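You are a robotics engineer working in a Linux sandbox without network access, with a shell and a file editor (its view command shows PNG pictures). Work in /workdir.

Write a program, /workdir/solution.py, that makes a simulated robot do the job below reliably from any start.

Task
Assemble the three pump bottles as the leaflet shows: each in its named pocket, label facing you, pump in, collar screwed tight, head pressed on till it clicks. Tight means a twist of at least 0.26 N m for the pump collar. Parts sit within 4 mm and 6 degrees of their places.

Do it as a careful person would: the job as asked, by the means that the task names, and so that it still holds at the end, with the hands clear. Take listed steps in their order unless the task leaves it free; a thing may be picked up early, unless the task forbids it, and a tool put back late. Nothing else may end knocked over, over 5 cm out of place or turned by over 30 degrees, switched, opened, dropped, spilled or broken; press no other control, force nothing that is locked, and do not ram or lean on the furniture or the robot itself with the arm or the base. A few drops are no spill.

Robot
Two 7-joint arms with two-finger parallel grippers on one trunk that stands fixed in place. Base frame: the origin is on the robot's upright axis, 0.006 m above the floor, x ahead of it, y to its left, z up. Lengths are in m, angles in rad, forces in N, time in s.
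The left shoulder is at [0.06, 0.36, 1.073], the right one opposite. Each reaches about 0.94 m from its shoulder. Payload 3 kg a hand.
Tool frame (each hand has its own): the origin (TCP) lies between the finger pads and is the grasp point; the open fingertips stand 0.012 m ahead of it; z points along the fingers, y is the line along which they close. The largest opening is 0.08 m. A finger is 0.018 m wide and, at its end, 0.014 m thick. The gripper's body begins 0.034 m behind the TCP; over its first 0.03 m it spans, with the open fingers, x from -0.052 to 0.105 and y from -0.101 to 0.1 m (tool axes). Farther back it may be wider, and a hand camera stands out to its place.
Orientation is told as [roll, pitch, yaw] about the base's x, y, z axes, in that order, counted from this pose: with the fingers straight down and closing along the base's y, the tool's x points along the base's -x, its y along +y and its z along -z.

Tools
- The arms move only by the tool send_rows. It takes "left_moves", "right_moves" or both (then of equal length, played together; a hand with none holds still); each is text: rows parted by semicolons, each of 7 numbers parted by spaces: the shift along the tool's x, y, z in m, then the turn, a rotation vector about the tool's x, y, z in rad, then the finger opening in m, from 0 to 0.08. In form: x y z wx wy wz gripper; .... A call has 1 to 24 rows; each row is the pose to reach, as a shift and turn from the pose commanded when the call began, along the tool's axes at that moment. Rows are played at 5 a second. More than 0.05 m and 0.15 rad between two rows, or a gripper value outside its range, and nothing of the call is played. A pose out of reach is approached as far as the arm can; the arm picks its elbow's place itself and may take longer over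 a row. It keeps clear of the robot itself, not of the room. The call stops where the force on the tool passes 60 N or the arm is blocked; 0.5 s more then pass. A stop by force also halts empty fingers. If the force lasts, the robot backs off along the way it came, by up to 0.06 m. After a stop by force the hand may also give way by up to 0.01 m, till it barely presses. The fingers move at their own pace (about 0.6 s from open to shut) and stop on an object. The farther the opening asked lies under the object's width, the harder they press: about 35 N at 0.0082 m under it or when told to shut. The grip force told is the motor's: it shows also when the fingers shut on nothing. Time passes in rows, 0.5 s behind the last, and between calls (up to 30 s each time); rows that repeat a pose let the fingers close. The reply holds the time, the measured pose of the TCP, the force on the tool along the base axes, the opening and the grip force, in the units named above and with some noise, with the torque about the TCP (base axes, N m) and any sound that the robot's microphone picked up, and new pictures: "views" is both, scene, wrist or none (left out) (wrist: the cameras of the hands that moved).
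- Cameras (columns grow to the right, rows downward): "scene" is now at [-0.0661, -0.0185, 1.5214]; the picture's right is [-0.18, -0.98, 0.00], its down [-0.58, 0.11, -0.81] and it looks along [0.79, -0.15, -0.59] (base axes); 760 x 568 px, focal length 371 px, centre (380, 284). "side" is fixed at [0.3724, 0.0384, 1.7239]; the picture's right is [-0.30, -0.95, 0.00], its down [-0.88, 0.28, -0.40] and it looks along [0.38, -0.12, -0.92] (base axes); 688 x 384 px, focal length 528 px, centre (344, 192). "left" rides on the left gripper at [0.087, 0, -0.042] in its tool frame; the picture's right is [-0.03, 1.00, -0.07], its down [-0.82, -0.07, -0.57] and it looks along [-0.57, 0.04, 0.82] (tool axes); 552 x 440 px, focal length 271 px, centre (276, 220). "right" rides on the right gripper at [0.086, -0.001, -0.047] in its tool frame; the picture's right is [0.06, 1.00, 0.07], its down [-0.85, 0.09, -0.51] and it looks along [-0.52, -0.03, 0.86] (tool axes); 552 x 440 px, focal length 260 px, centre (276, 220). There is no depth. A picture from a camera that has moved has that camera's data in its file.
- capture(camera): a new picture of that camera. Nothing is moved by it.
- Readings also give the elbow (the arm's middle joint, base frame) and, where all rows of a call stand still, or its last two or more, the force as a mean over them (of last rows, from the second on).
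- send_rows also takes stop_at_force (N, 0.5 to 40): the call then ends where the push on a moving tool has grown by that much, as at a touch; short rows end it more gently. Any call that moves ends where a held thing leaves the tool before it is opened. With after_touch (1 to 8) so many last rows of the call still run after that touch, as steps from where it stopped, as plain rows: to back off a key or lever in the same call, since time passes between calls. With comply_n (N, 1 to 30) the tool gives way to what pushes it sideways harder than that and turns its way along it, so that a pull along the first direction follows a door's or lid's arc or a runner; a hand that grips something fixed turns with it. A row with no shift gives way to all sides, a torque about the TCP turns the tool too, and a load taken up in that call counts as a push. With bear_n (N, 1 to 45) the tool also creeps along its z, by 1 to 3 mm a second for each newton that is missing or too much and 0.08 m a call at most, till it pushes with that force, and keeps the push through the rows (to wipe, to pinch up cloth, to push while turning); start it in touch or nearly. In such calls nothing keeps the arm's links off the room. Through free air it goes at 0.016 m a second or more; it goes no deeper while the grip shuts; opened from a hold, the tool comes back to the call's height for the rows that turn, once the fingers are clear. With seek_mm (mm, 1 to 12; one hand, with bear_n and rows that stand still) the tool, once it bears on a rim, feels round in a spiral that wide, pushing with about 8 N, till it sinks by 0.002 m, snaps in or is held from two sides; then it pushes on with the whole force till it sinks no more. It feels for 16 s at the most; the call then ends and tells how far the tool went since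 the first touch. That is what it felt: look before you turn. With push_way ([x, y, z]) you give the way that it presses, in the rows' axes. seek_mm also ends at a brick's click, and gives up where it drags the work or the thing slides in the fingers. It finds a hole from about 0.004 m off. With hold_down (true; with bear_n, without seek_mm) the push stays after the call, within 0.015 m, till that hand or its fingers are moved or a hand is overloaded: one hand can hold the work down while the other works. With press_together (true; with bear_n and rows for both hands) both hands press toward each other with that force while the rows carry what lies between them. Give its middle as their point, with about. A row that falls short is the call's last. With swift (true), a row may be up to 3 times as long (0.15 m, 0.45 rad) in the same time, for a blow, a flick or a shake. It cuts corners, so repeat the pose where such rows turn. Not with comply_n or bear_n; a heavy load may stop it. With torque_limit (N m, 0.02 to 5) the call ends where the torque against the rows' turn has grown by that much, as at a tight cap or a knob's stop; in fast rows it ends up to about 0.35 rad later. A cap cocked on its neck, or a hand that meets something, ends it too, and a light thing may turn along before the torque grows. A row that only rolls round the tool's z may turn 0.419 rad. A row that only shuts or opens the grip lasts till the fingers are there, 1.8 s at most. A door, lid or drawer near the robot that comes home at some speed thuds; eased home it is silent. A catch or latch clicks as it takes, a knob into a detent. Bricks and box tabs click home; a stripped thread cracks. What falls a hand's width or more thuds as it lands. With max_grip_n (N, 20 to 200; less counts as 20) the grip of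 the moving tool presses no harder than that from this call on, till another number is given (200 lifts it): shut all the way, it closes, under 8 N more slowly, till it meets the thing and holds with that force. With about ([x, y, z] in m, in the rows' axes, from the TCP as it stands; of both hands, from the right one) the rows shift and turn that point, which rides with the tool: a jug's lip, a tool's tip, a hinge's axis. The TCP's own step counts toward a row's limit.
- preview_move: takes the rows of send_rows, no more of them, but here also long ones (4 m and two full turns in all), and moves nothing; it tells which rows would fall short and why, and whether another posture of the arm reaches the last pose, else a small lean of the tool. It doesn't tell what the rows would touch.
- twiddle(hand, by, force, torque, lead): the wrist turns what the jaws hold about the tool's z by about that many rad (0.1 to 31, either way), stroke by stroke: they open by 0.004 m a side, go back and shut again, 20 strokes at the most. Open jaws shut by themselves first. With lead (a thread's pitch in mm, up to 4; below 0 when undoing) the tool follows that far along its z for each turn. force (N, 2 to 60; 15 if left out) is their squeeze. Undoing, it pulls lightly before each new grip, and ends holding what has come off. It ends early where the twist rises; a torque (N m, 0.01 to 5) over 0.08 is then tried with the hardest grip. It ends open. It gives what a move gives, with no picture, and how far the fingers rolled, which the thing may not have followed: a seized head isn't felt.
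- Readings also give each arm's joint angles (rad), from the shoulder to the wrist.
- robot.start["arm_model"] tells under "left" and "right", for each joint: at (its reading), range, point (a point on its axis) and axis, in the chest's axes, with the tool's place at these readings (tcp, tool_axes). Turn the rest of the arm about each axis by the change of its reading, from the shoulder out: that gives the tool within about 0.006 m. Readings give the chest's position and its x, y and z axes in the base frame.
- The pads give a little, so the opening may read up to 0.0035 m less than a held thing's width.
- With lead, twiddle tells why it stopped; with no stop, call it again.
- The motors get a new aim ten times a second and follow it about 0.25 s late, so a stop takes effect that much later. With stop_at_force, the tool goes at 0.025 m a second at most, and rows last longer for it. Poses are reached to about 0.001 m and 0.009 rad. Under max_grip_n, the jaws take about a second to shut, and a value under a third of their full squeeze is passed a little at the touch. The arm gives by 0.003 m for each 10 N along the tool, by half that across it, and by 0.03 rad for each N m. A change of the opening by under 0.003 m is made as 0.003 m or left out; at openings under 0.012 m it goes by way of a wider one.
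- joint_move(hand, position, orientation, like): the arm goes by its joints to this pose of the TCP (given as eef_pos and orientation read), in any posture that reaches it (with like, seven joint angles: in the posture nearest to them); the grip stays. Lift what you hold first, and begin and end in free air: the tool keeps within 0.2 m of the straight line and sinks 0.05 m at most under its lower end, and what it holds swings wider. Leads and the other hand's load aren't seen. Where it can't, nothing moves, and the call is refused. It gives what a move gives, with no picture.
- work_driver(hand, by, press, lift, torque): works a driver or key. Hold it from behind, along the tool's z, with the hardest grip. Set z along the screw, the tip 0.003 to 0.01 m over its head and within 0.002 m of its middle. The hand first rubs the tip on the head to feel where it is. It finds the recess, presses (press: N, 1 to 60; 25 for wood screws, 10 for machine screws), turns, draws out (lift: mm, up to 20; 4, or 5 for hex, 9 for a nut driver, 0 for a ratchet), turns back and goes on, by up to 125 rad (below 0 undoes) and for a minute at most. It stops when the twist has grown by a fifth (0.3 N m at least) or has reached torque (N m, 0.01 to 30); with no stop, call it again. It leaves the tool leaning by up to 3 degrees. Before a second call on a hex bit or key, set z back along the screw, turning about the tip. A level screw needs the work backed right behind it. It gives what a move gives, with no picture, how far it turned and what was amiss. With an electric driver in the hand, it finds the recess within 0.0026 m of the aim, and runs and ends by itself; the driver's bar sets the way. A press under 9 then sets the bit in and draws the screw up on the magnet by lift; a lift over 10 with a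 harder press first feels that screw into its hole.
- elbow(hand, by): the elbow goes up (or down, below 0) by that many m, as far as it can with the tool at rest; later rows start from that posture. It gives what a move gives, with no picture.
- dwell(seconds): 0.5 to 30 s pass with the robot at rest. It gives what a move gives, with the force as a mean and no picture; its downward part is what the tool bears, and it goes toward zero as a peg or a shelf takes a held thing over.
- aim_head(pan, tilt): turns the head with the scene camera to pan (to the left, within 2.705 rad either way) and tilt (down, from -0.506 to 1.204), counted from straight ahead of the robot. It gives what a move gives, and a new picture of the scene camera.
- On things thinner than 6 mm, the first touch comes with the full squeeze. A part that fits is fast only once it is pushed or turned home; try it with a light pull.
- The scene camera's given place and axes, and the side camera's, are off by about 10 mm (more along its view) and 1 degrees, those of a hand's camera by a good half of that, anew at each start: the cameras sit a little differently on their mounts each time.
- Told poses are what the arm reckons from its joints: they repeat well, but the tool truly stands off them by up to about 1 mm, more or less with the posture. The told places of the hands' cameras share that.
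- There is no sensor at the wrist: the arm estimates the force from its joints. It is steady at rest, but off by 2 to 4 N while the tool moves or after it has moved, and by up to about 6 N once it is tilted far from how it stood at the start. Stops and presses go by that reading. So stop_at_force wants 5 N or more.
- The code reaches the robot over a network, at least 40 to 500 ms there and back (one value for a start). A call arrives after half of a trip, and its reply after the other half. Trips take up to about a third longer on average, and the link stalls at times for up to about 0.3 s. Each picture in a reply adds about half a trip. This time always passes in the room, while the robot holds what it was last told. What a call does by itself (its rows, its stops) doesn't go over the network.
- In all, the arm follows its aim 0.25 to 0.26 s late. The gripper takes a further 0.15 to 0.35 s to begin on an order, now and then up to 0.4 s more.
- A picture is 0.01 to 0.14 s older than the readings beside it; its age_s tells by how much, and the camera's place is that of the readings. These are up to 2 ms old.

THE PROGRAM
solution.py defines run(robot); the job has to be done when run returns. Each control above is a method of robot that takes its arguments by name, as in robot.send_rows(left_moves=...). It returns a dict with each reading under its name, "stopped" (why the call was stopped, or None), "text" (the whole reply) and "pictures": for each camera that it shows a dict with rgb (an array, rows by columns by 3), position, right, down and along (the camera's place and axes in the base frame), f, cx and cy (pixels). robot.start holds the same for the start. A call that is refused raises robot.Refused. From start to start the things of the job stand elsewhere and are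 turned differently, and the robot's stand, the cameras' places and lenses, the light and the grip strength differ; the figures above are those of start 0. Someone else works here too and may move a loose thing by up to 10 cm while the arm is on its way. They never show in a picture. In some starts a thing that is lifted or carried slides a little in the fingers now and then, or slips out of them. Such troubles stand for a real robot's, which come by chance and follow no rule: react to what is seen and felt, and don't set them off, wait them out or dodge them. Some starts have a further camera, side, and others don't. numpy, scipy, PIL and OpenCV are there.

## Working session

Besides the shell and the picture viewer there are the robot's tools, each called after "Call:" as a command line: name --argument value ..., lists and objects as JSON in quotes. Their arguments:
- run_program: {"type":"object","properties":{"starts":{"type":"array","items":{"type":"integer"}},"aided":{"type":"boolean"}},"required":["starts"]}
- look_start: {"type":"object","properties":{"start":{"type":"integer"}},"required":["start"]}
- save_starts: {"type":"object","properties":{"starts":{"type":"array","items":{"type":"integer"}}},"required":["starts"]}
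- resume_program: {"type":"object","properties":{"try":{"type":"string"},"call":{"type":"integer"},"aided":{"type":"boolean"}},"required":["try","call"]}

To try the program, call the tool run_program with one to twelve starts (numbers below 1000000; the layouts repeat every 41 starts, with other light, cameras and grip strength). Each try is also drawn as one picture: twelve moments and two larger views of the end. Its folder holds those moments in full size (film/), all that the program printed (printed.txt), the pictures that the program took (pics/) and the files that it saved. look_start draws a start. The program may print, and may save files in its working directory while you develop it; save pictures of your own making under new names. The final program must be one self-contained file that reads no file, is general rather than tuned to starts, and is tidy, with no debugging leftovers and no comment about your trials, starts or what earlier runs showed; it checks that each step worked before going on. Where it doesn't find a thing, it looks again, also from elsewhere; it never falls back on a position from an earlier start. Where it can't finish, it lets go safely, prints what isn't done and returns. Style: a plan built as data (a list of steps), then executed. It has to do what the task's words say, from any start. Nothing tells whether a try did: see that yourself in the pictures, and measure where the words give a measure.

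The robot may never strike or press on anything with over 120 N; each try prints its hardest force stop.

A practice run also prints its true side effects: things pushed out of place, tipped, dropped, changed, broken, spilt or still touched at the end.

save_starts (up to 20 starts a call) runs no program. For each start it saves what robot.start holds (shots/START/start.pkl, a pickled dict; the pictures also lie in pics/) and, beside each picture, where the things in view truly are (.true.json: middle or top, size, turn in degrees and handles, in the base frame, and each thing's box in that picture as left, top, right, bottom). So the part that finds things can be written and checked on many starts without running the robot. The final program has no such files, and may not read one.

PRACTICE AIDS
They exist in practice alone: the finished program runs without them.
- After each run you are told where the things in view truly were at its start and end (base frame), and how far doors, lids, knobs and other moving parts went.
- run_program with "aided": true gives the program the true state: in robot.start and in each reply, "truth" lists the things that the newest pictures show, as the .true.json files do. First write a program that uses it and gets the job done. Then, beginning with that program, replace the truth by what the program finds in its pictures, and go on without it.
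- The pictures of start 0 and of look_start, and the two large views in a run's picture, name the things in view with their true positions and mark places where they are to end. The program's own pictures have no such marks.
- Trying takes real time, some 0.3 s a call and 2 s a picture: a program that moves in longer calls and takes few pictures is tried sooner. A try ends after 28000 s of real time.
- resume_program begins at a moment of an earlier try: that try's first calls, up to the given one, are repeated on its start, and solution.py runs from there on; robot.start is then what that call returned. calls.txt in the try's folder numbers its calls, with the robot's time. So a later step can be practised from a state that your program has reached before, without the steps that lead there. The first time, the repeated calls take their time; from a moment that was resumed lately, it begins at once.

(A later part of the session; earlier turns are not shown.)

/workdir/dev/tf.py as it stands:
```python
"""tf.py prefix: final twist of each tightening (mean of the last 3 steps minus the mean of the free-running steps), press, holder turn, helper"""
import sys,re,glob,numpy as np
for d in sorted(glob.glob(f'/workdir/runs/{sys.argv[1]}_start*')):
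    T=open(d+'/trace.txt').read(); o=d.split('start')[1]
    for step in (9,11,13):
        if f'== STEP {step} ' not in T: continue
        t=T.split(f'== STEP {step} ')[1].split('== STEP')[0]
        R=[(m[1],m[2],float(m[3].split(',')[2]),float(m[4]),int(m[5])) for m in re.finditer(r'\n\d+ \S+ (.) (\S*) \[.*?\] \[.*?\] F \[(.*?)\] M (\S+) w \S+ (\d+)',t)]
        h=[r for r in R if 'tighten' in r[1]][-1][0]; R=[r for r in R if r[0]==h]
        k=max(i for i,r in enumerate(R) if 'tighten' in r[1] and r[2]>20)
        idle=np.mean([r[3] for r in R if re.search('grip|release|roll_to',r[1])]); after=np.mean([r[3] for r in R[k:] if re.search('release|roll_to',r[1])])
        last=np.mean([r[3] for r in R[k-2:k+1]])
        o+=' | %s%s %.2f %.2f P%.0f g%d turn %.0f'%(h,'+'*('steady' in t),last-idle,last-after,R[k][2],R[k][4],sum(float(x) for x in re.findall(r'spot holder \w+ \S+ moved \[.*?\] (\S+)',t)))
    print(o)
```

Call:
run_program --starts '[368,369,370,371,372,373,374,375,376,377,378,379]'

```text
start 368: the program ran to its end; ended at 784 s after 447 calls; force stops 0; side effects: none; picture: runs/080_start368/film.png
truly, at the start (base frame, m): stone bottle holder middle [0.673, 0.154, 0.767], turned 11.0 degrees; brown shampoo bottle middle [0.717, 0.475, 0.811], turned -48.0 degrees; pump with dip tube middle [0.766, -0.005, 0.831], turned -177.0 degrees; green conditioner bottle middle [0.6, 0.634, 0.811], turned 0.0 degrees; pump with dip tube middle [0.762, -0.078, 0.831], turned 122.0 degrees; blue body wash bottle middle [0.694, 0.614, 0.811], turned 84.0 degrees; pump with dip tube middle [0.759, -0.151, 0.831], turned -49.0 degrees; pump collar middle [0.687, -0.003, 0.762], turned 23.0 degrees; pump head middle [0.624, -0.001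, 0.765], turned -54.0 degrees; pump collar middle [0.706, -0.059, 0.762], turned -125.0 degrees; pump head middle [0.62, -0.073, 0.765], turned -172.0 degrees; pump collar middle [0.68, -0.128, 0.762], turned 151.0 degrees; pump head middle [0.623, -0.153, 0.765], turned -173.0 degrees; pump tray middle [0.699, -0.075, 0.808], turned -93.0 degrees; bottle tray middle [0.686, 0.582, 0.758], turned -48.0 degrees
truly, at the end (base frame, m): stone bottle holder middle [0.594, 0.228, 0.767], turned -92.0 degrees; brown shampoo bottle middle [0.597, 0.309, 0.816], turned -92.0 degrees; pump with dip tube middle [0.598, 0.31, 0.837], turned -158.0 degrees; green conditioner bottle middle [0.594, 0.228, 0.816], turned -93.0 degrees; pump with dip tube middle [0.594, 0.227, 0.837], turned 162.0 degrees; blue body wash bottle middle [0.592, 0.145, 0.816], turned -92.0 degrees; pump with dip tube middle [0.591, 0.145, 0.837], turned -23.0 degrees; pump collar middle [0.594, 0.228, 0.869], turned 122.0 degrees; pump head middle [0.585, 0.31, 0.909], turned -91.0 degrees; pump collar middle [0.592, 0.145, 0.869], turned 34.0 degrees; pump head middle [0.579, 0.146, 0.909], turned -93.0 degrees; pump collar middle [0.597, 0.309, 0.869], turned -112.0 degrees; pump head middle [0.582, 0.228, 0.909], turned -92.0 degrees
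The three bottles are assembled.
clock 784.4 calls 447 cpu 152

start 369: the program ran to its end; ended at 1105 s after 643 calls; force stops 0; side effects: none; picture: runs/080_start369/film.png
truly, at the start (base frame, m): stone bottle holder middle [0.785, -0.058, 0.75], turned -173.0 degrees; brown shampoo bottle middle [0.772, 0.28, 0.792], turned -132.0 degrees; pump with dip tube middle [0.699, -0.242, 0.812], turned -168.0 degrees; green conditioner bottle middle [0.723, 0.168, 0.792], turned 88.0 degrees; pump with dip tube middle [0.701, -0.312, 0.812], turned 41.0 degrees; blue body wash bottle middle [0.689, 0.291, 0.792], turned 114.0 degrees; pump with dip tube middle [0.703, -0.381, 0.812], turned -120.0 degrees; pump collar middle [0.636, -0.215, 0.746], turned -24.0 degrees; pump head middle [0.559, -0.249, 0.748], turned -59.0 degrees; pump collar middle [0.63, -0.301, 0.746], turned -149.0 degrees; pump head middle [0.563, -0.309, 0.748], turned -138.0 degrees; pump collar middle [0.639, -0.406, 0.746], turned -142.0 degrees; pump head middle [0.573, -0.377, 0.748], turned -50.0 degrees; pump tray middle [0.641, -0.314, 0.789], turned -88.0 degrees
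truly, at the end (base frame, m): stone bottle holder middle [0.603, -0.028, 0.75], turned -90.0 degrees; brown shampoo bottle middle [0.604, 0.05, 0.797], turned -91.0 degrees; pump with dip tube middle [0.603, -0.028, 0.817], turned -159.0 degrees; green conditioner bottle middle [0.603, -0.028, 0.797], turned -91.0 degrees; pump with dip tube middle [0.604, 0.051, 0.817], turned 78.0 degrees; blue body wash bottle middle [0.602, -0.106, 0.797], turned -90.0 degrees; pump with dip tube middle [0.602, -0.106, 0.817], turned -80.0 degrees; pump collar middle [0.602, -0.106, 0.847], turned -87.0 degrees; pump head middle [0.592, 0.051, 0.886], turned -91.0 degrees; pump collar middle [0.604, 0.05, 0.847], turned 136.0 degrees; pump head middle [0.591, -0.105, 0.886], turned -91.0 degrees; pump collar middle [0.603, -0.028, 0.847], turned 92.0 degrees; pump head middle [0.592, -0.027, 0.886], turned -91.0 degrees; pump tray middle [0.641, -0.314, 0.789], turned -88.0 degrees
Trying to lay the right collar on: no hand can bring the third collar to its place.
The three bottles are assembled.
clock 1104.8 calls 643 cpu 157

start 370: the program ran to its end; ended at 781 s after 448 calls; force stops 0; side effects: none; picture: runs/080_start370/film.png
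truly, at the start (base frame, m): stone bottle holder middle [0.823, 0.039, 0.75], turned -158.0 degrees; brown shampoo bottle middle [0.75, 0.302, 0.793], turned 54.0 degrees; pump with dip tube middle [0.781, -0.196, 0.813], turned -52.0 degrees; green conditioner bottle middle [0.73, 0.439, 0.793], turned -168.0 degrees; pump with dip tube middle [0.785, -0.267, 0.813], turned -177.0 degrees; blue body wash bottle middle [0.832, 0.433, 0.793], turned 129.0 degrees; pump with dip tube middle [0.789, -0.338, 0.813], turned -153.0 degrees; pump collar middle [0.729, -0.21, 0.746], turned 161.0 degrees; pump head middle [0.629, -0.204, 0.748], turned -89.0 degrees; pump collar middle [0.705, -0.267, 0.746], turned 128.0 degrees; pump head middle [0.643, -0.29, 0.748], turned -10.0 degrees; pump collar middle [0.719, -0.335, 0.746], turned -145.0 degrees; pump head middle [0.67, -0.359, 0.748], turned -72.0 degrees; pump tray middle [0.724, -0.271, 0.79], turned -87.0 degrees; bottle tray middle [0.781, 0.396, 0.741], turned -67.0 degrees
truly, at the end (base frame, m): stone bottle holder middle [0.66, 0.042, 0.75], turned -97.0 degrees; brown shampoo bottle middle [0.67, 0.121, 0.797], turned -97.0 degrees; pump with dip tube middle [0.66, 0.043, 0.818], turned -42.0 degrees; green conditioner bottle middle [0.66, 0.043, 0.797], turned -98.0 degrees; pump with dip tube middle [0.671, 0.122, 0.818], turned -163.0 degrees; blue body wash bottle middle [0.65, -0.036, 0.797], turned -97.0 degrees; pump with dip tube middle [0.65, -0.036, 0.818], turned -129.0 degrees; pump collar middle [0.65, -0.036, 0.849], turned -87.0 degrees; pump head middle [0.659, 0.123, 0.888], turned -97.0 degrees; pump collar middle [0.67, 0.121, 0.849], turned -108.0 degrees; pump head middle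 [0.638, -0.035, 0.888], turned -97.0 degrees; pump collar middle [0.66, 0.043, 0.849], turned -17.0 degrees; pump head middle [0.648, 0.045, 0.888], turned -98.0 degrees
The three bottles are assembled.
clock 781.2 calls 448 cpu 117

start 371: the program ran to its end; ended at 932 s after 572 calls; force stops 0; side effects: none; picture: runs/080_start371/film.png
truly, at the start (base frame, m): stone bottle holder middle [0.818, -0.008, 0.758], turned -174.0 degrees; brown shampoo bottle middle [0.76, 0.258, 0.8], turned -177.0 degrees; pump with dip tube middle [0.809, -0.289, 0.82], turned 147.0 degrees; green conditioner bottle middle [0.655, 0.345, 0.8], turned -47.0 degrees; pump with dip tube middle [0.795, -0.358, 0.82], turned 86.0 degrees; blue body wash bottle middle [0.688, 0.205, 0.8], turned 150.0 degrees; pump with dip tube middle [0.78, -0.427, 0.82], turned -166.0 degrees; pump collar middle [0.754, -0.295, 0.753], turned 161.0 degrees; pump head middle [0.683, -0.235, 0.756], turned 162.0 degrees; pump collar middle [0.727, -0.365, 0.753], turned -99.0 degrees; pump head middle [0.664, -0.345, 0.756], turned 13.0 degrees; pump collar middle [0.701, -0.432, 0.753], turned -144.0 degrees; pump head middle [0.665, -0.408, 0.756], turned -25.0 degrees; bottle tray middle [0.728, 0.273, 0.749], turned -85.0 degrees; pump tray middle [0.735, -0.345, 0.797], turned -102.0 degrees
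truly, at the end (base frame, m): stone bottle holder middle [0.661, -0.03, 0.758], turned -91.0 degrees; brown shampoo bottle middle [0.663, 0.049, 0.805], turned -92.0 degrees; pump with dip tube middle [0.658, -0.11, 0.825], turned 160.0 degrees; green conditioner bottle middle [0.66, -0.031, 0.805], turned -91.0 degrees; pump with dip tube middle [0.663, 0.049, 0.825], turned 131.0 degrees; blue body wash bottle middle [0.659, -0.11, 0.805], turned -92.0 degrees; pump with dip tube middle [0.66, -0.031, 0.825], turned -124.0 degrees; pump collar middle [0.66, -0.031, 0.856], turned -169.0 degrees; pump head middle [0.646, -0.109, 0.895], turned -93.0 degrees; pump collar middle [0.663, 0.049, 0.856], turned -60.0 degrees; pump head middle [0.648, -0.031, 0.895], turned -92.0 degrees; pump collar middle [0.659, -0.11, 0.856], turned -131.0 degrees; pump head middle [0.651, 0.049, 0.895], turned -90.0 degrees
Trying to stand the left bottle in its pocket: the brown bottle slipped out of the fingers.
The three bottles are assembled.
clock 932.2 calls 572 cpu 140

start 372: the program ran to its end; ended at 1054 s after 600 calls; force stops 0; side effects: none; picture: runs/080_start372/film.png
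truly, at the start (base frame, m): stone bottle holder middle [0.783, 0.039, 0.75], turned 75.0 degrees; brown shampoo bottle middle [0.736, 0.389, 0.793], turned 131.0 degrees; pump with dip tube middle [0.761, -0.199, 0.813], turned -4.0 degrees; green conditioner bottle middle [0.843, 0.331, 0.793], turned -47.0 degrees; pump with dip tube middle [0.743, -0.269, 0.813], turned -164.0 degrees; blue body wash bottle middle [0.767, 0.247, 0.793], turned -5.0 degrees; pump with dip tube middle [0.725, -0.338, 0.813], turned -14.0 degrees; pump collar middle [0.694, -0.166, 0.746], turned -159.0 degrees; pump head middle [0.634, -0.192, 0.748], turned -180.0 degrees; pump collar middle [0.687, -0.234, 0.746], turned 79.0 degrees; pump head middle [0.601, -0.218, 0.748], turned -146.0 degrees; pump collar middle [0.671, -0.31, 0.746], turned -85.0 degrees; pump head middle [0.601, -0.281, 0.748], turned 50.0 degrees; pump tray middle [0.683, -0.253, 0.79], turned -105.0 degrees; bottle tray middle [0.785, 0.344, 0.741], turned -86.0 degrees
truly, at the end (base frame, m): stone bottle holder middle [0.633, 0.061, 0.75], turned -93.0 degrees; brown shampoo bottle middle [0.638, 0.141, 0.798], turned -93.0 degrees; pump with dip tube middle [0.629, -0.019, 0.819], turned 28.0 degrees; green conditioner bottle middle [0.633, 0.061, 0.798], turned -93.0 degrees; pump with dip tube middle [0.638, 0.141, 0.819], turned -107.0 degrees; blue body wash bottle middle [0.629, -0.019, 0.798], turned -93.0 degrees; pump with dip tube middle [0.633, 0.06, 0.819], turned 18.0 degrees; pump collar middle [0.629, -0.019, 0.85], turned -141.0 degrees; pump head middle [0.621, 0.061, 0.889], turned -93.0 degrees; pump collar middle [0.638, 0.141, 0.85], turned 87.0 degrees; pump head middle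 [0.617, -0.018, 0.889], turned -94.0 degrees; pump collar middle [0.633, 0.061, 0.85], turned -78.0 degrees; pump head middle [0.625, 0.142, 0.889], turned -93.0 degrees
Trying to put the middle head on: there is no clear way for the right hand.
The three bottles are assembled.
clock 1053.8 calls 600 cpu 156

start 373: the program ran to its end; ended at 498 s after 168 calls; force stops 0; side effects: none; picture: runs/080_start373/film.png
truly, at the start (base frame, m): stone bottle holder middle [0.78, 0.173, 0.751], turned -169.0 degrees; brown shampoo bottle middle [0.619, 0.542, 0.799], turned 75.0 degrees; pump with dip tube middle [0.776, -0.056, 0.821], turned 109.0 degrees; green conditioner bottle middle [0.734, 0.501, 0.799], turned -21.0 degrees; pump with dip tube middle [0.787, -0.134, 0.821], turned -16.0 degrees; blue body wash bottle middle [0.695, 0.368, 0.799], turned 26.0 degrees; pump with dip tube middle [0.798, -0.212, 0.821], turned -103.0 degrees; pump collar middle [0.7, -0.09, 0.747], turned 81.0 degrees; pump head middle [0.627, -0.053, 0.749], turned -154.0 degrees; pump collar middle [0.726, -0.161, 0.747], turned -9.0 degrees; pump head middle [0.627, -0.155, 0.749], turned -131.0 degrees; pump collar middle [0.748, -0.206, 0.747], turned 39.0 degrees; pump head middle [0.662, -0.208, 0.749], turned -41.0 degrees; pump tray middle [0.719, -0.143, 0.795], turned -82.0 degrees; bottle tray middle [0.696, 0.471, 0.741], turned -72.0 degrees
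truly, at the end (base frame, m): stone bottle holder middle [0.6, 0.145, 0.751], turned -83.0 degrees; brown shampoo bottle middle [0.589, 0.232, 0.804], turned -83.0 degrees; pump with dip tube middle [0.776, -0.056, 0.821], turned 109.0 degrees; green conditioner bottle middle [-0.007, 0.204, 0.073], turned 134.0 degrees; pump with dip tube middle [0.787, -0.134, 0.821], turned -16.0 degrees; blue body wash bottle middle [0.611, 0.057, 0.804], turned -83.0 degrees; pump with dip tube middle [0.798, -0.212, 0.821], turned -103.0 degrees; pump collar middle [0.7, -0.09, 0.747], turned 81.0 degrees; pump head middle [0.627, -0.053, 0.749], turned -154.0 degrees; pump collar middle [0.726, -0.161, 0.747], turned -9.0 degrees; pump head middle [0.627, -0.155, 0.749], turned -131.0 degrees; pump collar middle [0.748, -0.206, 0.747], turned 39.0 degrees; pump head middle [0.662, -0.208, 0.749], turned -41.0 degrees
Trying to stand the right bottle in its pocket: the blue bottle slipped out of the fingers.
Trying to stand the middle bottle in its pocket: the green bottle slipped out of the fingers.
Trying to stand the middle bottle in its pocket: the green bottle is not to be found.
Trying to stand the middle bottle in its pocket: the green bottle is not to be found.
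Trying to stand the middle bottle in its pocket: the green bottle is not to be found.
Trying to stand the middle bottle in its pocket: the green bottle is not to be found.
Trying to stand the middle bottle in its pocket: the green bottle is not to be found.
Trying to stand the middle bottle in its pocket: the green bottle is not to be found.
Trying to stand the middle bottle in its pocket: the green bottle is not to be found.
Trying to stand the middle bottle in its pocket: the green bottle is not to be found.
Trying to stand the middle bottle in its pocket: the green bottle is not to be found.
Not done: stand the middle bottle in its pocket; put the left pump in; put the middle pump in; put the right pump in; lay the left collar on; screw the left collar tight; lay the middle collar on; screw the middle collar tight; lay the right collar on; screw the right collar tight; put the left head on; press the left head home; point the left spout to the front; put the middle head on; press the middle head home; point the middle spout to the front; put the right head on; press the right head home; point the right spout to the front; check the finished set.
clock 497.9 calls 168 cpu 225

start 374: the program ran to its end; ended at 922 s after 465 calls; force stops 0; side effects: none; picture: runs/080_start374/film.png
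truly, at the start (base frame, m): stone bottle holder middle [0.833, 0.012, 0.764], turned -32.0 degrees; brown shampoo bottle middle [0.722, 0.217, 0.81], turned -116.0 degrees; pump with dip tube middle [0.822, -0.228, 0.832], turned 63.0 degrees; green conditioner bottle middle [0.716, 0.35, 0.81], turned 0.0 degrees; pump with dip tube middle [0.817, -0.305, 0.832], turned -28.0 degrees; blue body wash bottle middle [0.832, 0.263, 0.81], turned -91.0 degrees; pump with dip tube middle [0.813, -0.382, 0.832], turned 91.0 degrees; pump collar middle [0.75, -0.203, 0.759], turned 132.0 degrees; pump head middle [0.699, -0.206, 0.762], turned -6.0 degrees; pump collar middle [0.766, -0.295, 0.759], turned -118.0 degrees; pump head middle [0.668, -0.277, 0.762], turned 52.0 degrees; pump collar middle [0.761, -0.377, 0.759], turned 41.0 degrees; pump head middle [0.682, -0.351, 0.762], turned 38.0 degrees; bottle tray middle [0.768, 0.268, 0.754], turned -91.0 degrees; pump tray middle [0.751, -0.301, 0.807], turned -93.0 degrees
truly, at the end (base frame, m): stone bottle holder middle [0.674, -0.008, 0.764], turned -90.0 degrees; brown shampoo bottle middle [0.675, 0.079, 0.815], turned -90.0 degrees; pump with dip tube middle [0.673, -0.094, 0.838], turned 94.0 degrees; green conditioner bottle middle [0.674, -0.007, 0.815], turned -90.0 degrees; pump with dip tube middle [0.674, -0.007, 0.838], turned -7.0 degrees; blue body wash bottle middle [0.673, -0.094, 0.815], turned -91.0 degrees; pump with dip tube middle [0.675, 0.079, 0.838], turned 122.0 degrees; pump collar middle [0.673, -0.094, 0.871], turned -132.0 degrees; pump head middle [0.661, -0.007, 0.914], turned -91.0 degrees; pump collar middle [0.674, -0.007, 0.871], turned -6.0 degrees; pump head middle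 [0.66, -0.094, 0.914], turned -91.0 degrees; pump collar middle [0.675, 0.079, 0.871], turned 148.0 degrees; pump head middle [0.662, 0.079, 0.914], turned -91.0 degrees
The three bottles are assembled.
clock 921.7 calls 465 cpu 134

start 375: the program ran to its end; ended at 1152 s after 751 calls; force stops 0; side effects: none; picture: runs/080_start375/film.png
truly, at the start (base frame, m): stone bottle holder middle [0.763, 0.184, 0.765], turned 27.0 degrees; brown shampoo bottle middle [0.757, 0.542, 0.809], turned 29.0 degrees; pump with dip tube middle [0.742, 0.015, 0.829], turned -65.0 degrees; green conditioner bottle middle [0.665, 0.524, 0.809], turned 78.0 degrees; pump with dip tube middle [0.769, -0.053, 0.829], turned 30.0 degrees; blue body wash bottle middle [0.704, 0.615, 0.809], turned 154.0 degrees; pump with dip tube middle [0.796, -0.121, 0.829], turned 133.0 degrees; pump collar middle [0.677, 0.009, 0.761], turned -83.0 degrees; pump head middle [0.636, -0.009, 0.763], turned 65.0 degrees; pump collar middle [0.72, -0.083, 0.761], turned -78.0 degrees; pump head middle [0.628, -0.104, 0.763], turned 159.0 degrees; pump collar middle [0.748, -0.131, 0.761], turned 106.0 degrees; pump head middle [0.69, -0.175, 0.763], turned -19.0 degrees; pump tray middle [0.71, -0.077, 0.806], turned -68.0 degrees; bottle tray middle [0.727, 0.557, 0.755], turned -106.0 degrees
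truly, at the end (base frame, m): stone bottle holder middle [0.584, 0.182, 0.765], turned -87.0 degrees; brown shampoo bottle middle [0.58, 0.264, 0.814], turned -89.0 degrees; pump with dip tube middle [0.58, 0.265, 0.835], turned -39.0 degrees; green conditioner bottle middle [0.584, 0.182, 0.814], turned -88.0 degrees; pump with dip tube middle [0.584, 0.183, 0.835], turned 61.0 degrees; blue body wash bottle middle [0.588, 0.1, 0.814], turned -87.0 degrees; pump with dip tube middle [0.587, 0.1, 0.835], turned 169.0 degrees; pump collar middle [0.588, 0.1, 0.867], turned 177.0 degrees; pump head middle [0.572, 0.182, 0.908], turned -86.0 degrees; pump collar middle [0.58, 0.264, 0.867], turned 133.0 degrees; pump head middle [0.575, 0.099, 0.907], turned -88.0 degrees; pump collar middle [0.584, 0.182, 0.867], turned -7.0 degrees; pump head middle [0.568, 0.264, 0.908], turned -88.0 degrees
Trying to stand the right bottle in its pocket: the label does not face the front.
The three bottles are assembled.
clock 1152.3 calls 751 cpu 171

start 376: the program ran to its end; ended at 904 s after 574 calls; force stops 0; side effects: none; picture: runs/080_start376/film.png
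truly, at the start (base frame, m): stone bottle holder middle [0.817, 0.133, 0.75], turned 87.0 degrees; brown shampoo bottle middle [0.731, 0.455, 0.798], turned -34.0 degrees; pump with dip tube middle [0.832, -0.102, 0.821], turned 150.0 degrees; green conditioner bottle middle [0.641, 0.398, 0.798], turned -1.0 degrees; pump with dip tube middle [0.822, -0.181, 0.821], turned 145.0 degrees; blue body wash bottle middle [0.612, 0.543, 0.798], turned -111.0 degrees; pump with dip tube middle [0.812, -0.26, 0.821], turned 119.0 degrees; pump collar middle [0.745, -0.087, 0.746], turned 49.0 degrees; pump head middle [0.675, -0.084, 0.748], turned -177.0 degrees; pump collar middle [0.731, -0.15, 0.746], turned -78.0 degrees; pump head middle [0.665, -0.153, 0.748], turned 149.0 degrees; pump collar middle [0.734, -0.274, 0.746], turned 60.0 degrees; pump head middle [0.664, -0.231, 0.748], turned 13.0 degrees; pump tray middle [0.753, -0.172, 0.795], turned -97.0 degrees; bottle tray middle [0.683, 0.464, 0.739], turned -82.0 degrees
truly, at the end (base frame, m): stone bottle holder middle [0.618, 0.153, 0.75], turned -84.0 degrees; brown shampoo bottle middle [0.609, 0.243, 0.804], turned -84.0 degrees; pump with dip tube middle [0.628, 0.065, 0.827], turned -178.0 degrees; green conditioner bottle middle [0.618, 0.153, 0.804], turned -84.0 degrees; pump with dip tube middle [0.609, 0.243, 0.827], turned -159.0 degrees; blue body wash bottle middle [0.628, 0.064, 0.804], turned -84.0 degrees; pump with dip tube middle [0.618, 0.152, 0.827], turned 145.0 degrees; pump collar middle [0.609, 0.243, 0.862], turned 97.0 degrees; pump head middle [0.605, 0.151, 0.906], turned -84.0 degrees; pump collar middle [0.618, 0.153, 0.862], turned -86.0 degrees; pump head middle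 [0.615, 0.064, 0.906], turned -84.0 degrees; pump collar middle [0.628, 0.064, 0.862], turned 0.0 degrees; pump head middle [0.596, 0.241, 0.906], turned -84.0 degrees
The three bottles are assembled.
clock 904.3 calls 574 cpu 152

start 377: the program ran to its end; ended at 903 s after 547 calls; force stops 0; side effects: none; picture: runs/080_start377/film.png
truly, at the start (base frame, m): stone bottle holder middle [0.779, 0.084, 0.76], turned 166.0 degrees; brown shampoo bottle middle [0.701, 0.414, 0.806], turned -15.0 degrees; pump with dip tube middle [0.781, -0.173, 0.828], turned -179.0 degrees; green conditioner bottle middle [0.637, 0.31, 0.806], turned 102.0 degrees; pump with dip tube middle [0.787, -0.25, 0.828], turned 41.0 degrees; blue body wash bottle middle [0.632, 0.48, 0.806], turned 131.0 degrees; pump with dip tube middle [0.793, -0.327, 0.828], turned 142.0 degrees; pump collar middle [0.712, -0.156, 0.755], turned 76.0 degrees; pump head middle [0.64, -0.178, 0.758], turned 83.0 degrees; pump collar middle [0.712, -0.243, 0.755], turned -117.0 degrees; pump head middle [0.633, -0.242, 0.758], turned 110.0 degrees; pump collar middle [0.73, -0.322, 0.755], turned -68.0 degrees; pump head middle [0.672, -0.323, 0.758], turned -145.0 degrees; pump tray middle [0.72, -0.255, 0.803], turned -85.0 degrees; bottle tray middle [0.675, 0.397, 0.75], turned -89.0 degrees
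truly, at the end (base frame, m): stone bottle holder middle [0.641, 0.061, 0.76], turned -86.0 degrees; brown shampoo bottle middle [0.635, 0.148, 0.811], turned -86.0 degrees; pump with dip tube middle [0.646, -0.025, 0.834], turned -149.0 degrees; green conditioner bottle middle [0.641, 0.061, 0.811], turned -86.0 degrees; pump with dip tube middle [0.635, 0.148, 0.834], turned 83.0 degrees; blue body wash bottle middle [0.646, -0.025, 0.811], turned -87.0 degrees; pump with dip tube middle [0.64, 0.061, 0.834], turned 179.0 degrees; pump collar middle [0.646, -0.025, 0.867], turned 137.0 degrees; pump head middle [0.622, 0.147, 0.91], turned -87.0 degrees; pump collar middle [0.635, 0.148, 0.867], turned -106.0 degrees; pump head middle [0.633, -0.026, 0.91], turned -87.0 degrees; pump collar middle [0.641, 0.061, 0.867], turned -39.0 degrees; pump head middle [0.627, 0.06, 0.91], turned -87.0 degrees; bottle tray middle [0.675, 0.397, 0.75], turned -89.0 degrees
The three bottles are assembled.
clock 903.2 calls 547 cpu 138

start 378: the program ran to its end; ended at 894 s after 559 calls; force stops 0; side effects: none; picture: runs/080_start378/film.png
truly, at the start (base frame, m): stone bottle holder middle [0.792, -0.038, 0.765], turned 174.0 degrees; brown shampoo bottle middle [0.651, 0.277, 0.808], turned -156.0 degrees; pump with dip tube middle [0.789, -0.192, 0.827], turned 111.0 degrees; green conditioner bottle middle [0.718, 0.352, 0.808], turned -116.0 degrees; pump with dip tube middle [0.804, -0.26, 0.827], turned -158.0 degrees; blue body wash bottle middle [0.633, 0.438, 0.808], turned 62.0 degrees; pump with dip tube middle [0.82, -0.329, 0.827], turned 166.0 degrees; pump collar middle [0.723, -0.223, 0.761], turned -166.0 degrees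; pump head middle [0.654, -0.217, 0.763], turned -100.0 degrees; pump collar middle [0.744, -0.284, 0.761], turned 44.0 degrees; pump head middle [0.664, -0.295, 0.763], turned 12.0 degrees; pump collar middle [0.747, -0.347, 0.761], turned -69.0 degrees; pump head middle [0.677, -0.361, 0.763], turned -29.0 degrees; bottle tray middle [0.686, 0.367, 0.757], turned -88.0 degrees; pump tray middle [0.745, -0.274, 0.805], turned -77.0 degrees
truly, at the end (base frame, m): stone bottle holder middle [0.651, 0.031, 0.765], turned -90.0 degrees; brown shampoo bottle middle [0.651, 0.11, 0.812], turned -91.0 degrees; pump with dip tube middle [0.65, 0.03, 0.833], turned 117.0 degrees; green conditioner bottle middle [0.651, 0.031, 0.812], turned -90.0 degrees; pump with dip tube middle [0.65, 0.11, 0.833], turned -141.0 degrees; blue body wash bottle middle [0.651, -0.047, 0.812], turned -90.0 degrees; pump with dip tube middle [0.651, -0.048, 0.833], turned 174.0 degrees; pump collar middle [0.651, 0.031, 0.863], turned -154.0 degrees; pump head middle [0.638, 0.11, 0.902], turned -90.0 degrees; pump collar middle [0.651, -0.047, 0.863], turned 54.0 degrees; pump head middle [0.639, -0.048, 0.902], turned -88.0 degrees; pump collar middle [0.651, 0.11, 0.863], turned -60.0 degrees; pump head middle [0.638, 0.03, 0.902], turned -89.0 degrees; bottle tray middle [0.686, 0.367, 0.757], turned -88.0 degrees
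The three bottles are assembled.
clock 893.7 calls 559 cpu 135

start 379: the program ran to its end; ended at 1023 s after 538 calls; force stops 0; side effects: none; picture: runs/080_start379/film.png
truly, at the start (base frame, m): stone bottle holder middle [0.665, 0.071, 0.76], turned -88.0 degrees; brown shampoo bottle middle [0.725, 0.337, 0.802], turned 135.0 degrees; pump with dip tube middle [0.81, -0.182, 0.821], turned 155.0 degrees; green conditioner bottle middle [0.67, 0.518, 0.802], turned -103.0 degrees; pump with dip tube middle [0.821, -0.251, 0.821], turned -150.0 degrees; blue body wash bottle middle [0.757, 0.434, 0.802], turned -44.0 degrees; pump with dip tube middle [0.833, -0.319, 0.821], turned 88.0 degrees; pump collar middle [0.733, -0.19, 0.756], turned 31.0 degrees; pump head middle [0.687, -0.2, 0.758], turned 142.0 degrees; pump collar middle [0.751, -0.243, 0.756], turned -25.0 degrees; pump head middle [0.701, -0.28, 0.758], turned -172.0 degrees; pump collar middle [0.765, -0.346, 0.756], turned 0.0 degrees; pump head middle [0.693, -0.338, 0.758], turned -63.0 degrees; pump tray middle [0.762, -0.261, 0.799], turned -80.0 degrees
truly, at the end (base frame, m): stone bottle holder middle [0.661, 0.021, 0.76], turned -92.0 degrees; brown shampoo bottle middle [0.664, 0.099, 0.806], turned -92.0 degrees; pump with dip tube middle [0.661, 0.022, 0.827], turned 164.0 degrees; green conditioner bottle middle [0.661, 0.021, 0.806], turned -92.0 degrees; pump with dip tube middle [0.664, 0.099, 0.827], turned -122.0 degrees; blue body wash bottle middle [0.659, -0.057, 0.806], turned -92.0 degrees; pump with dip tube middle [0.658, -0.058, 0.827], turned 103.0 degrees; pump collar middle [0.664, 0.099, 0.857], turned 66.0 degrees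; pump head middle [0.646, -0.058, 0.895], turned -91.0 degrees; pump collar middle [0.661, 0.021, 0.857], turned -15.0 degrees; pump head middle [0.649, 0.022, 0.895], turned -93.0 degrees; pump collar middle [0.659, -0.057, 0.857], turned -41.0 degrees; pump head middle [0.651, 0.099, 0.895], turned -90.0 degrees
The three bottles are assembled.
clock 1023.0 calls 538 cpu 149
```

```bash
cd /workdir && grep -n "STEP\|!!" runs/080_start373/trace.txt | head -12; awk '/== STEP 2 /,/not to be found/' runs/080_start373/trace.txt | cut -c1-210 | head -90; python dev/tf.py 080
```

```text
1:== STEP 0 look over the table after call 0
49:== STEP 1 set the holder with its name plates to the front after call 39
71:== STEP 2 stand the right bottle in its pocket after call 54
81:!! Trying to stand the right bottle in its pocket: the blue bottle slipped out of the fingers.
131:== STEP 3 stand the middle bottle in its pocket after call 94
141:!! Trying to stand the middle bottle in its pocket: the green bottle slipped out of the fingers.
150:!! Trying to stand the middle bottle in its pocket: the green bottle is not to be found.
158:!! Trying to stand the middle bottle in its pocket: the green bottle is not to be found.
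166:!! Trying to stand the middle bottle in its pocket: the green bottle is not to be found.
174:!! Trying to stand the middle bottle in its pocket: the green bottle is not to be found.
176:== STEP 4 stand the left bottle in its pocket after call 123
203:== STEP 3 stand the middle bottle in its pocket after call 141
== STEP 2 stand the right bottle in its pocket after call 54
   plan blue bottle left cost 0.1 lean 0.0 at [0.    0.    0.123] way [0. 0. 1.] 0.0s
55 124.8 l approach.travel.move [0.6939, 0.3687, 0.9326] [0.002, -0.002, 1.236] F [-2.8, -0.5, -2.1] M -0.02 w 0.049 0
56 PIC left take.approach.picture
   spot blue bottle True 0.77 moved [-0.2 -0.4  0. ] 0.0 no truth 0.2s
57 125.9 l bring.take.move [0.6957, 0.368, 0.9307] [0.0, -0.004, 1.224] F [-1.2, -0.5, -0.9] M 0.06 w 0.049 0
58 129.3 l take.reach.feel [0.6947, 0.3679, 0.8609] [0.0, -0.004, 1.224] F [0.1, 0.4, 2.0] M -0.07 w 0.049 0
59 131.0 l bring.take.grip [0.6947, 0.3676, 0.861] [-0.002, 0.001, 1.223] F [0.2, -1.4, 1.1] M -0.1 w 0.0275 37
60 132.3 l bring.take.move [0.6949, 0.3677, 0.9005] [-0.002, 0.002, 1.23] F [-0.5, -0.7, -2.1] M 0.08 w 0.0275 37
61 133.6 l present.travel.move [0.69, 0.3496, 0.9203] [-0.002, 0.002, 1.117] F [-1.2, -0.7, 0.0] M 0.1 w 0.0 27 stopped in row 3 (left hand): the held thing left the tool; the commanded pose is now the measured
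!! Trying to stand the right bottle in its pocket: the blue bottle slipped out of the fingers.
62 134.8 l back_off.release [0.6898, 0.3493, 0.9204] [-0.003, 0.002, 1.115] F [0.2, -0.4, 0.0] M 0.07 w 0.026 0
63 138.2 l back_off.feel [0.6901, 0.3494, 0.9904] [-0.001, 0.002, 1.117] F [-1.6, -0.8, -2.3] M 0.01 w 0.026 0
64 139.6 l look.travel.move [0.6361, 0.3268, 0.988] [-0.003, 0.113, 0.599] F [-0.6, -2.7, -0.6] M -0.07 w 0.0798 0
65 PIC left find.look.picture
66 142.1 l look.travel.move [0.6355, 0.409, 0.987] [-0.002, 0.117, -0.604] F [0.8, -1.9, -0.2] M 0.03 w 0.0798 0
67 PIC left find.look.picture
   spot blue bottle True 0.77 moved [  6.4  -1.8 -40. ] 4.2 no truth 1.9s
   label blue bottle [ 0.   0.  -0.1 -0.5]
68 146.4 l look.travel.move [0.611, 0.3279, 0.9276] [0.0, -0.236, 0.394] F [0.7, -0.6, -1.0] M -0.02 w 0.0798 0
69 PIC left find_front.look.picture
   label blue bottle [ 0.   0.  -0.1 -1.2]
70 148.9 l look.travel.move [0.632, 0.4346, 0.9272] [-0.003, -0.236, -0.789] F [-1.5, -2.3, -0.3] M 0.03 w 0.0798 0
71 PIC left find_front.look.picture
   label blue bottle [ 0.   0.  -0.8 -1.2]
72 152.9 l look.travel.move [0.6905, 0.3218, 0.948] [0.003, 0.063, 1.32] F [-0.9, -0.3, -0.5] M 0.01 w 0.0798 0
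73 PIC left find_front.look.picture
   label blue bottle [ 0.6  0.  -0.8 -1.5]
74 158.0 l look.travel.move [0.7327, 0.4398, 0.9295] [-0.088, -0.19, -1.548] F [-0.9, -1.7, 0.1] M -0.06 w 0.0798 0
75 159.3 l look.travel.move [0.7381, 0.4563, 0.9269] [-0.003, -0.235, -1.965] F [0.3, -1.7, -0.4] M 0.05 w 0.0798 0
76 PIC left find_front.look.picture
   label blue bottle [ 0.6 -0.5 -1.2 -1.5]
   plan blue bottle left cost 0.1 lean 0.0 at [0.    0.    0.123] way [0. 0. 1.] 0.0s
77 164.1 l approach.travel.move [0.7019, 0.3664, 0.9319] [0.0, 0.0, 0.787] F [-0.2, -0.2, 0.1] M 0.11 w 0.0488 0
78 PIC left take.approach.picture
   spot blue bottle True 0.84 moved [-0.1 -0.5  0. ] 0.0 no truth 0.2s
79 165.2 l bring.take.move [0.702, 0.3648, 0.9309] [0.0, 0.0, 0.782] F [-0.5, 0.3, -0.7] M 0.1 w 0.0488 0
80 168.6 l take.reach.feel [0.7015, 0.3654, 0.862] [-0.001, 0.0, 0.782] F [-0.5, -1.2, -1.0] M -0.02 w 0.0488 0
81 170.3 l bring.take.grip [0.7013, 0.3653, 0.8612] [-0.001, 0.0, 0.782] F [-0.2, 0.7, -0.7] M -0.06 w 0.0275 37
82 171.7 l bring.take.move [0.7007, 0.3654, 0.9013] [-0.001, 0.0, 0.782] F [0.0, -1.1, -1.5] M 0.06 w 0.0275 37
83 176.1 l present.travel.move [0.6106, 0.0566, 0.9055] [0.002, -0.005, -1.187] F [-0.2, -0.3, 0.5] M 0.09 w 0.0272 36
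84 PIC left put.present.picture
   inhand blue bottle 0.80 [0.  0.2 8.5] [ 0. -0.  0.] no truth 0.4s
   spot holder True 0.85 moved [ 0.1 -0.1  0. ] -0.0 no truth 0.2s
85 178.4 l present.travel.move [0.6108, 0.0571, 0.9148] [0.002, 0.002, -1.192] F [-0.7, -1.5, 1.3] M -0.08 w 0.0272 36
86 PIC left put.present.picture
   inhand blue bottle 0.77 [-0.  -0.4  0.5] [-0.  0.  0.] no truth 0.4s
   spot holder True 0.84 moved [-0.4  0.   0. ] 0.1 no truth 0.2s
87 179.9 l present.settle.move [0.6108, 0.0571, 0.9147] [0.002, 0.002, -1.192] F [-0.6, -1.5, 1.1] M -0.08 w 0.0272 36
88 182.3 l put.lower.feel [0.6116, 0.0564, 0.8756] [0.002, 0.0, -1.185] F [-0.6, -0.4, 6.7] M 0.17 w 0.0272 36
89 183.9 l put.let_go.release [0.6116, 0.0564, 0.8756] [0.002, 0.0, -1.183] F [-0.1, -1.2, 0.8] M 0.18 w 0.0532 0
90 184.9 l put.let_go.move [0.6116, 0.0563, 0.8908] [0.002, 0.0, -1.183] F [0.0, -0.8, -2.1] M -0.02 w 0.0532 0
91 PIC left put.let_go.picture
   spot holder True 0.85 moved [ 0.7 -0.4  0. ] 0.2 no truth 0.2s
   axis blue bottle 0.83 [-0.   0.1  0.4] 0.0 no truth
92 186.5 l put.let_go.move [0.6116, 0.0565, 0.9439] [0.0, 0.0, -1.183] F [-0.5, -1.0, -2.9] M 0.06 w 0.0532 0
93 189.2 l look.travel.move [0.5229, 0.0452, 0.9569] [-0.002, -0.183, 0.125] F [2.1, 0.5, -0.6] M 0.07 w 0.08 0
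94 PIC left look_from_front.look.picture
   spot holder True 0.85 moved [-0.7 -0.1  0. ] -0.2 no truth 0.3s
   label blue bottle [1.3 0.  0.  0. ]
== STEP 3 stand the middle bottle in its pocket after call 94
   plan green bottle left cost 0.0 lean 0.0 at [0.    0.    0.123] way [0. 0. 1.] 0.0s
95 192.9 l approach.travel.move [0.7362, 0.5002, 0.9305] [-0.004, 0.005, 0.403] F [0.1, -1.6, 0.5] M 0.11 w 0.049 0
96 PIC left take.approach.picture
   spot green bottle True 0.71 moved [-0.3 -0.2  0. ] 0.0 no truth 0.2s
97 194.0 l bring.take.move [0.7342, 0.5014, 0.9308] [-0.002, 0.003, 0.405] F [1.1, -1.1, -0.4] M 0.08 w 0.049 0
98 197.4 l take.reach.feel [0.7339, 0.5011, 0.8613] [0.005, 0.002, 0.405] F [-1.4, -0.3, 2.2] M 0.1 w 0.049 0
99 199.1 l bring.take.grip [0.7338, 0.5015, 0.8612] [0.004, 0.002, 0.407] F [-0.7, -1.2, 0.2] M -0.04 w 0.0278 37
100 200.4 l bring.take.move [0.7343, 0.5012, 0.9011] [0.004, 0.002, 0.405] F [0.1, -1.7, -2.1] M -0.07 w 0.0278 37
101 203.5 l present.travel.move [0.6005, 0.1439, 0.921] [0.005, 0.001, -0.665] F [-0.1, -0.9, 0.0] M -0.06 w 0.0 25 stopped in row 13 (left hand): the held thing left the tool; the commanded pose is now the mea
!! Trying to stand the middle bottle in its pocket: the green bottle slipped out of the fingers.
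102 204.9 l back_off.release [0.6008, 0.1445, 0.9209] [0.005, 0.002, -0.663] F [-1.8, 0.2, 0.9] M -0.05 w 0.026 0 heard: thud, thud
103 208.5 l back_off.feel [0.6009, 0.1448, 0.9911] [0.005, 0.002, -0.663] F [-2.1, -1.6, -1.3] M -0.03 w 0.026 0
104 211.5 l look.travel.move [0.6159, 0.2257, 0.9874] [-0.005, 0.115, 0.998] F [-0.8, -2.6, -0.7] M -0.19 w 0.0798 0
105 PIC left find.look.picture
106 214.0 l look.travel.move [0.5835, 0.3001, 0.9878] [0.0, 0.115, -0.206] F [0.5, -1.0, -1.9] M 0.01 w 0.0798 0
107 PIC left find.look.picture
   spot green bottle False 0.21 moved [0. 0. 0.] 0.0 no truth 4.1s
   spot green bottle False 0.21 moved [0. 0. 0.] 0.0 no truth 15.2s
!! Trying to stand the middle bottle in its pocket: the green bottle is not to be found.
368 | l 0.55 0.51 P37 g54 turn -0 | l 0.54 0.65 P40 g54 turn -2 | r 0.49 0.52 P38 g54 turn -4
369 | r 0.49 0.52 P40 g53 turn 0 | r 0.52 0.61 P38 g54 turn -0 | r 0.63 0.72 P38 g54 turn -0
370 | r 0.50 0.53 P37 g38 turn -2 | r 0.55 0.61 P36 g38 turn -2 | r 0.56 0.53 P37 g38 turn -3
371 | r 0.52 0.52 P39 g38 turn -1 | r 0.51 0.52 P38 g41 turn -2 | r 0.51 0.43 P39 g41 turn -1
372 | r 0.55 0.62 P39 g48 turn -0 | r 0.47 0.33 P40 g47 turn -0 | r 0.64 0.69 P39 g48 turn -0
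373
374 | r 0.58 0.59 P36 g60 turn -0 | r 0.60 0.48 P36 g61 turn -0 | r 0.58 0.55 P38 g61 turn -0
375 | l 0.51 0.49 P39 g50 turn 2 | r 0.53 0.56 P37 g51 turn -1 | r 0.49 0.47 P36 g51 turn -1
376 | l 0.62 0.50 P37 g51 turn -0 | r 0.57 0.66 P36 g50 turn -0 | r 0.59 0.58 P40 g51 turn -1
377 | r 0.57 0.66 P33 g34 turn -0 | r 0.72 0.71 P30 g34 turn -0 | r 0.56 0.66 P34 g33 turn -0
378 | r 0.51 0.55 P31 g31 turn -1 | r 0.50 0.51 P31 g31 turn -1 | r 0.55 0.61 P30 g31 turn -0
379 | r 0.60 0.62 P38 g38 turn -0 | r 0.48 0.48 P37 g38 turn -0 | r 0.53 0.56 P35 g38 turn -1
```

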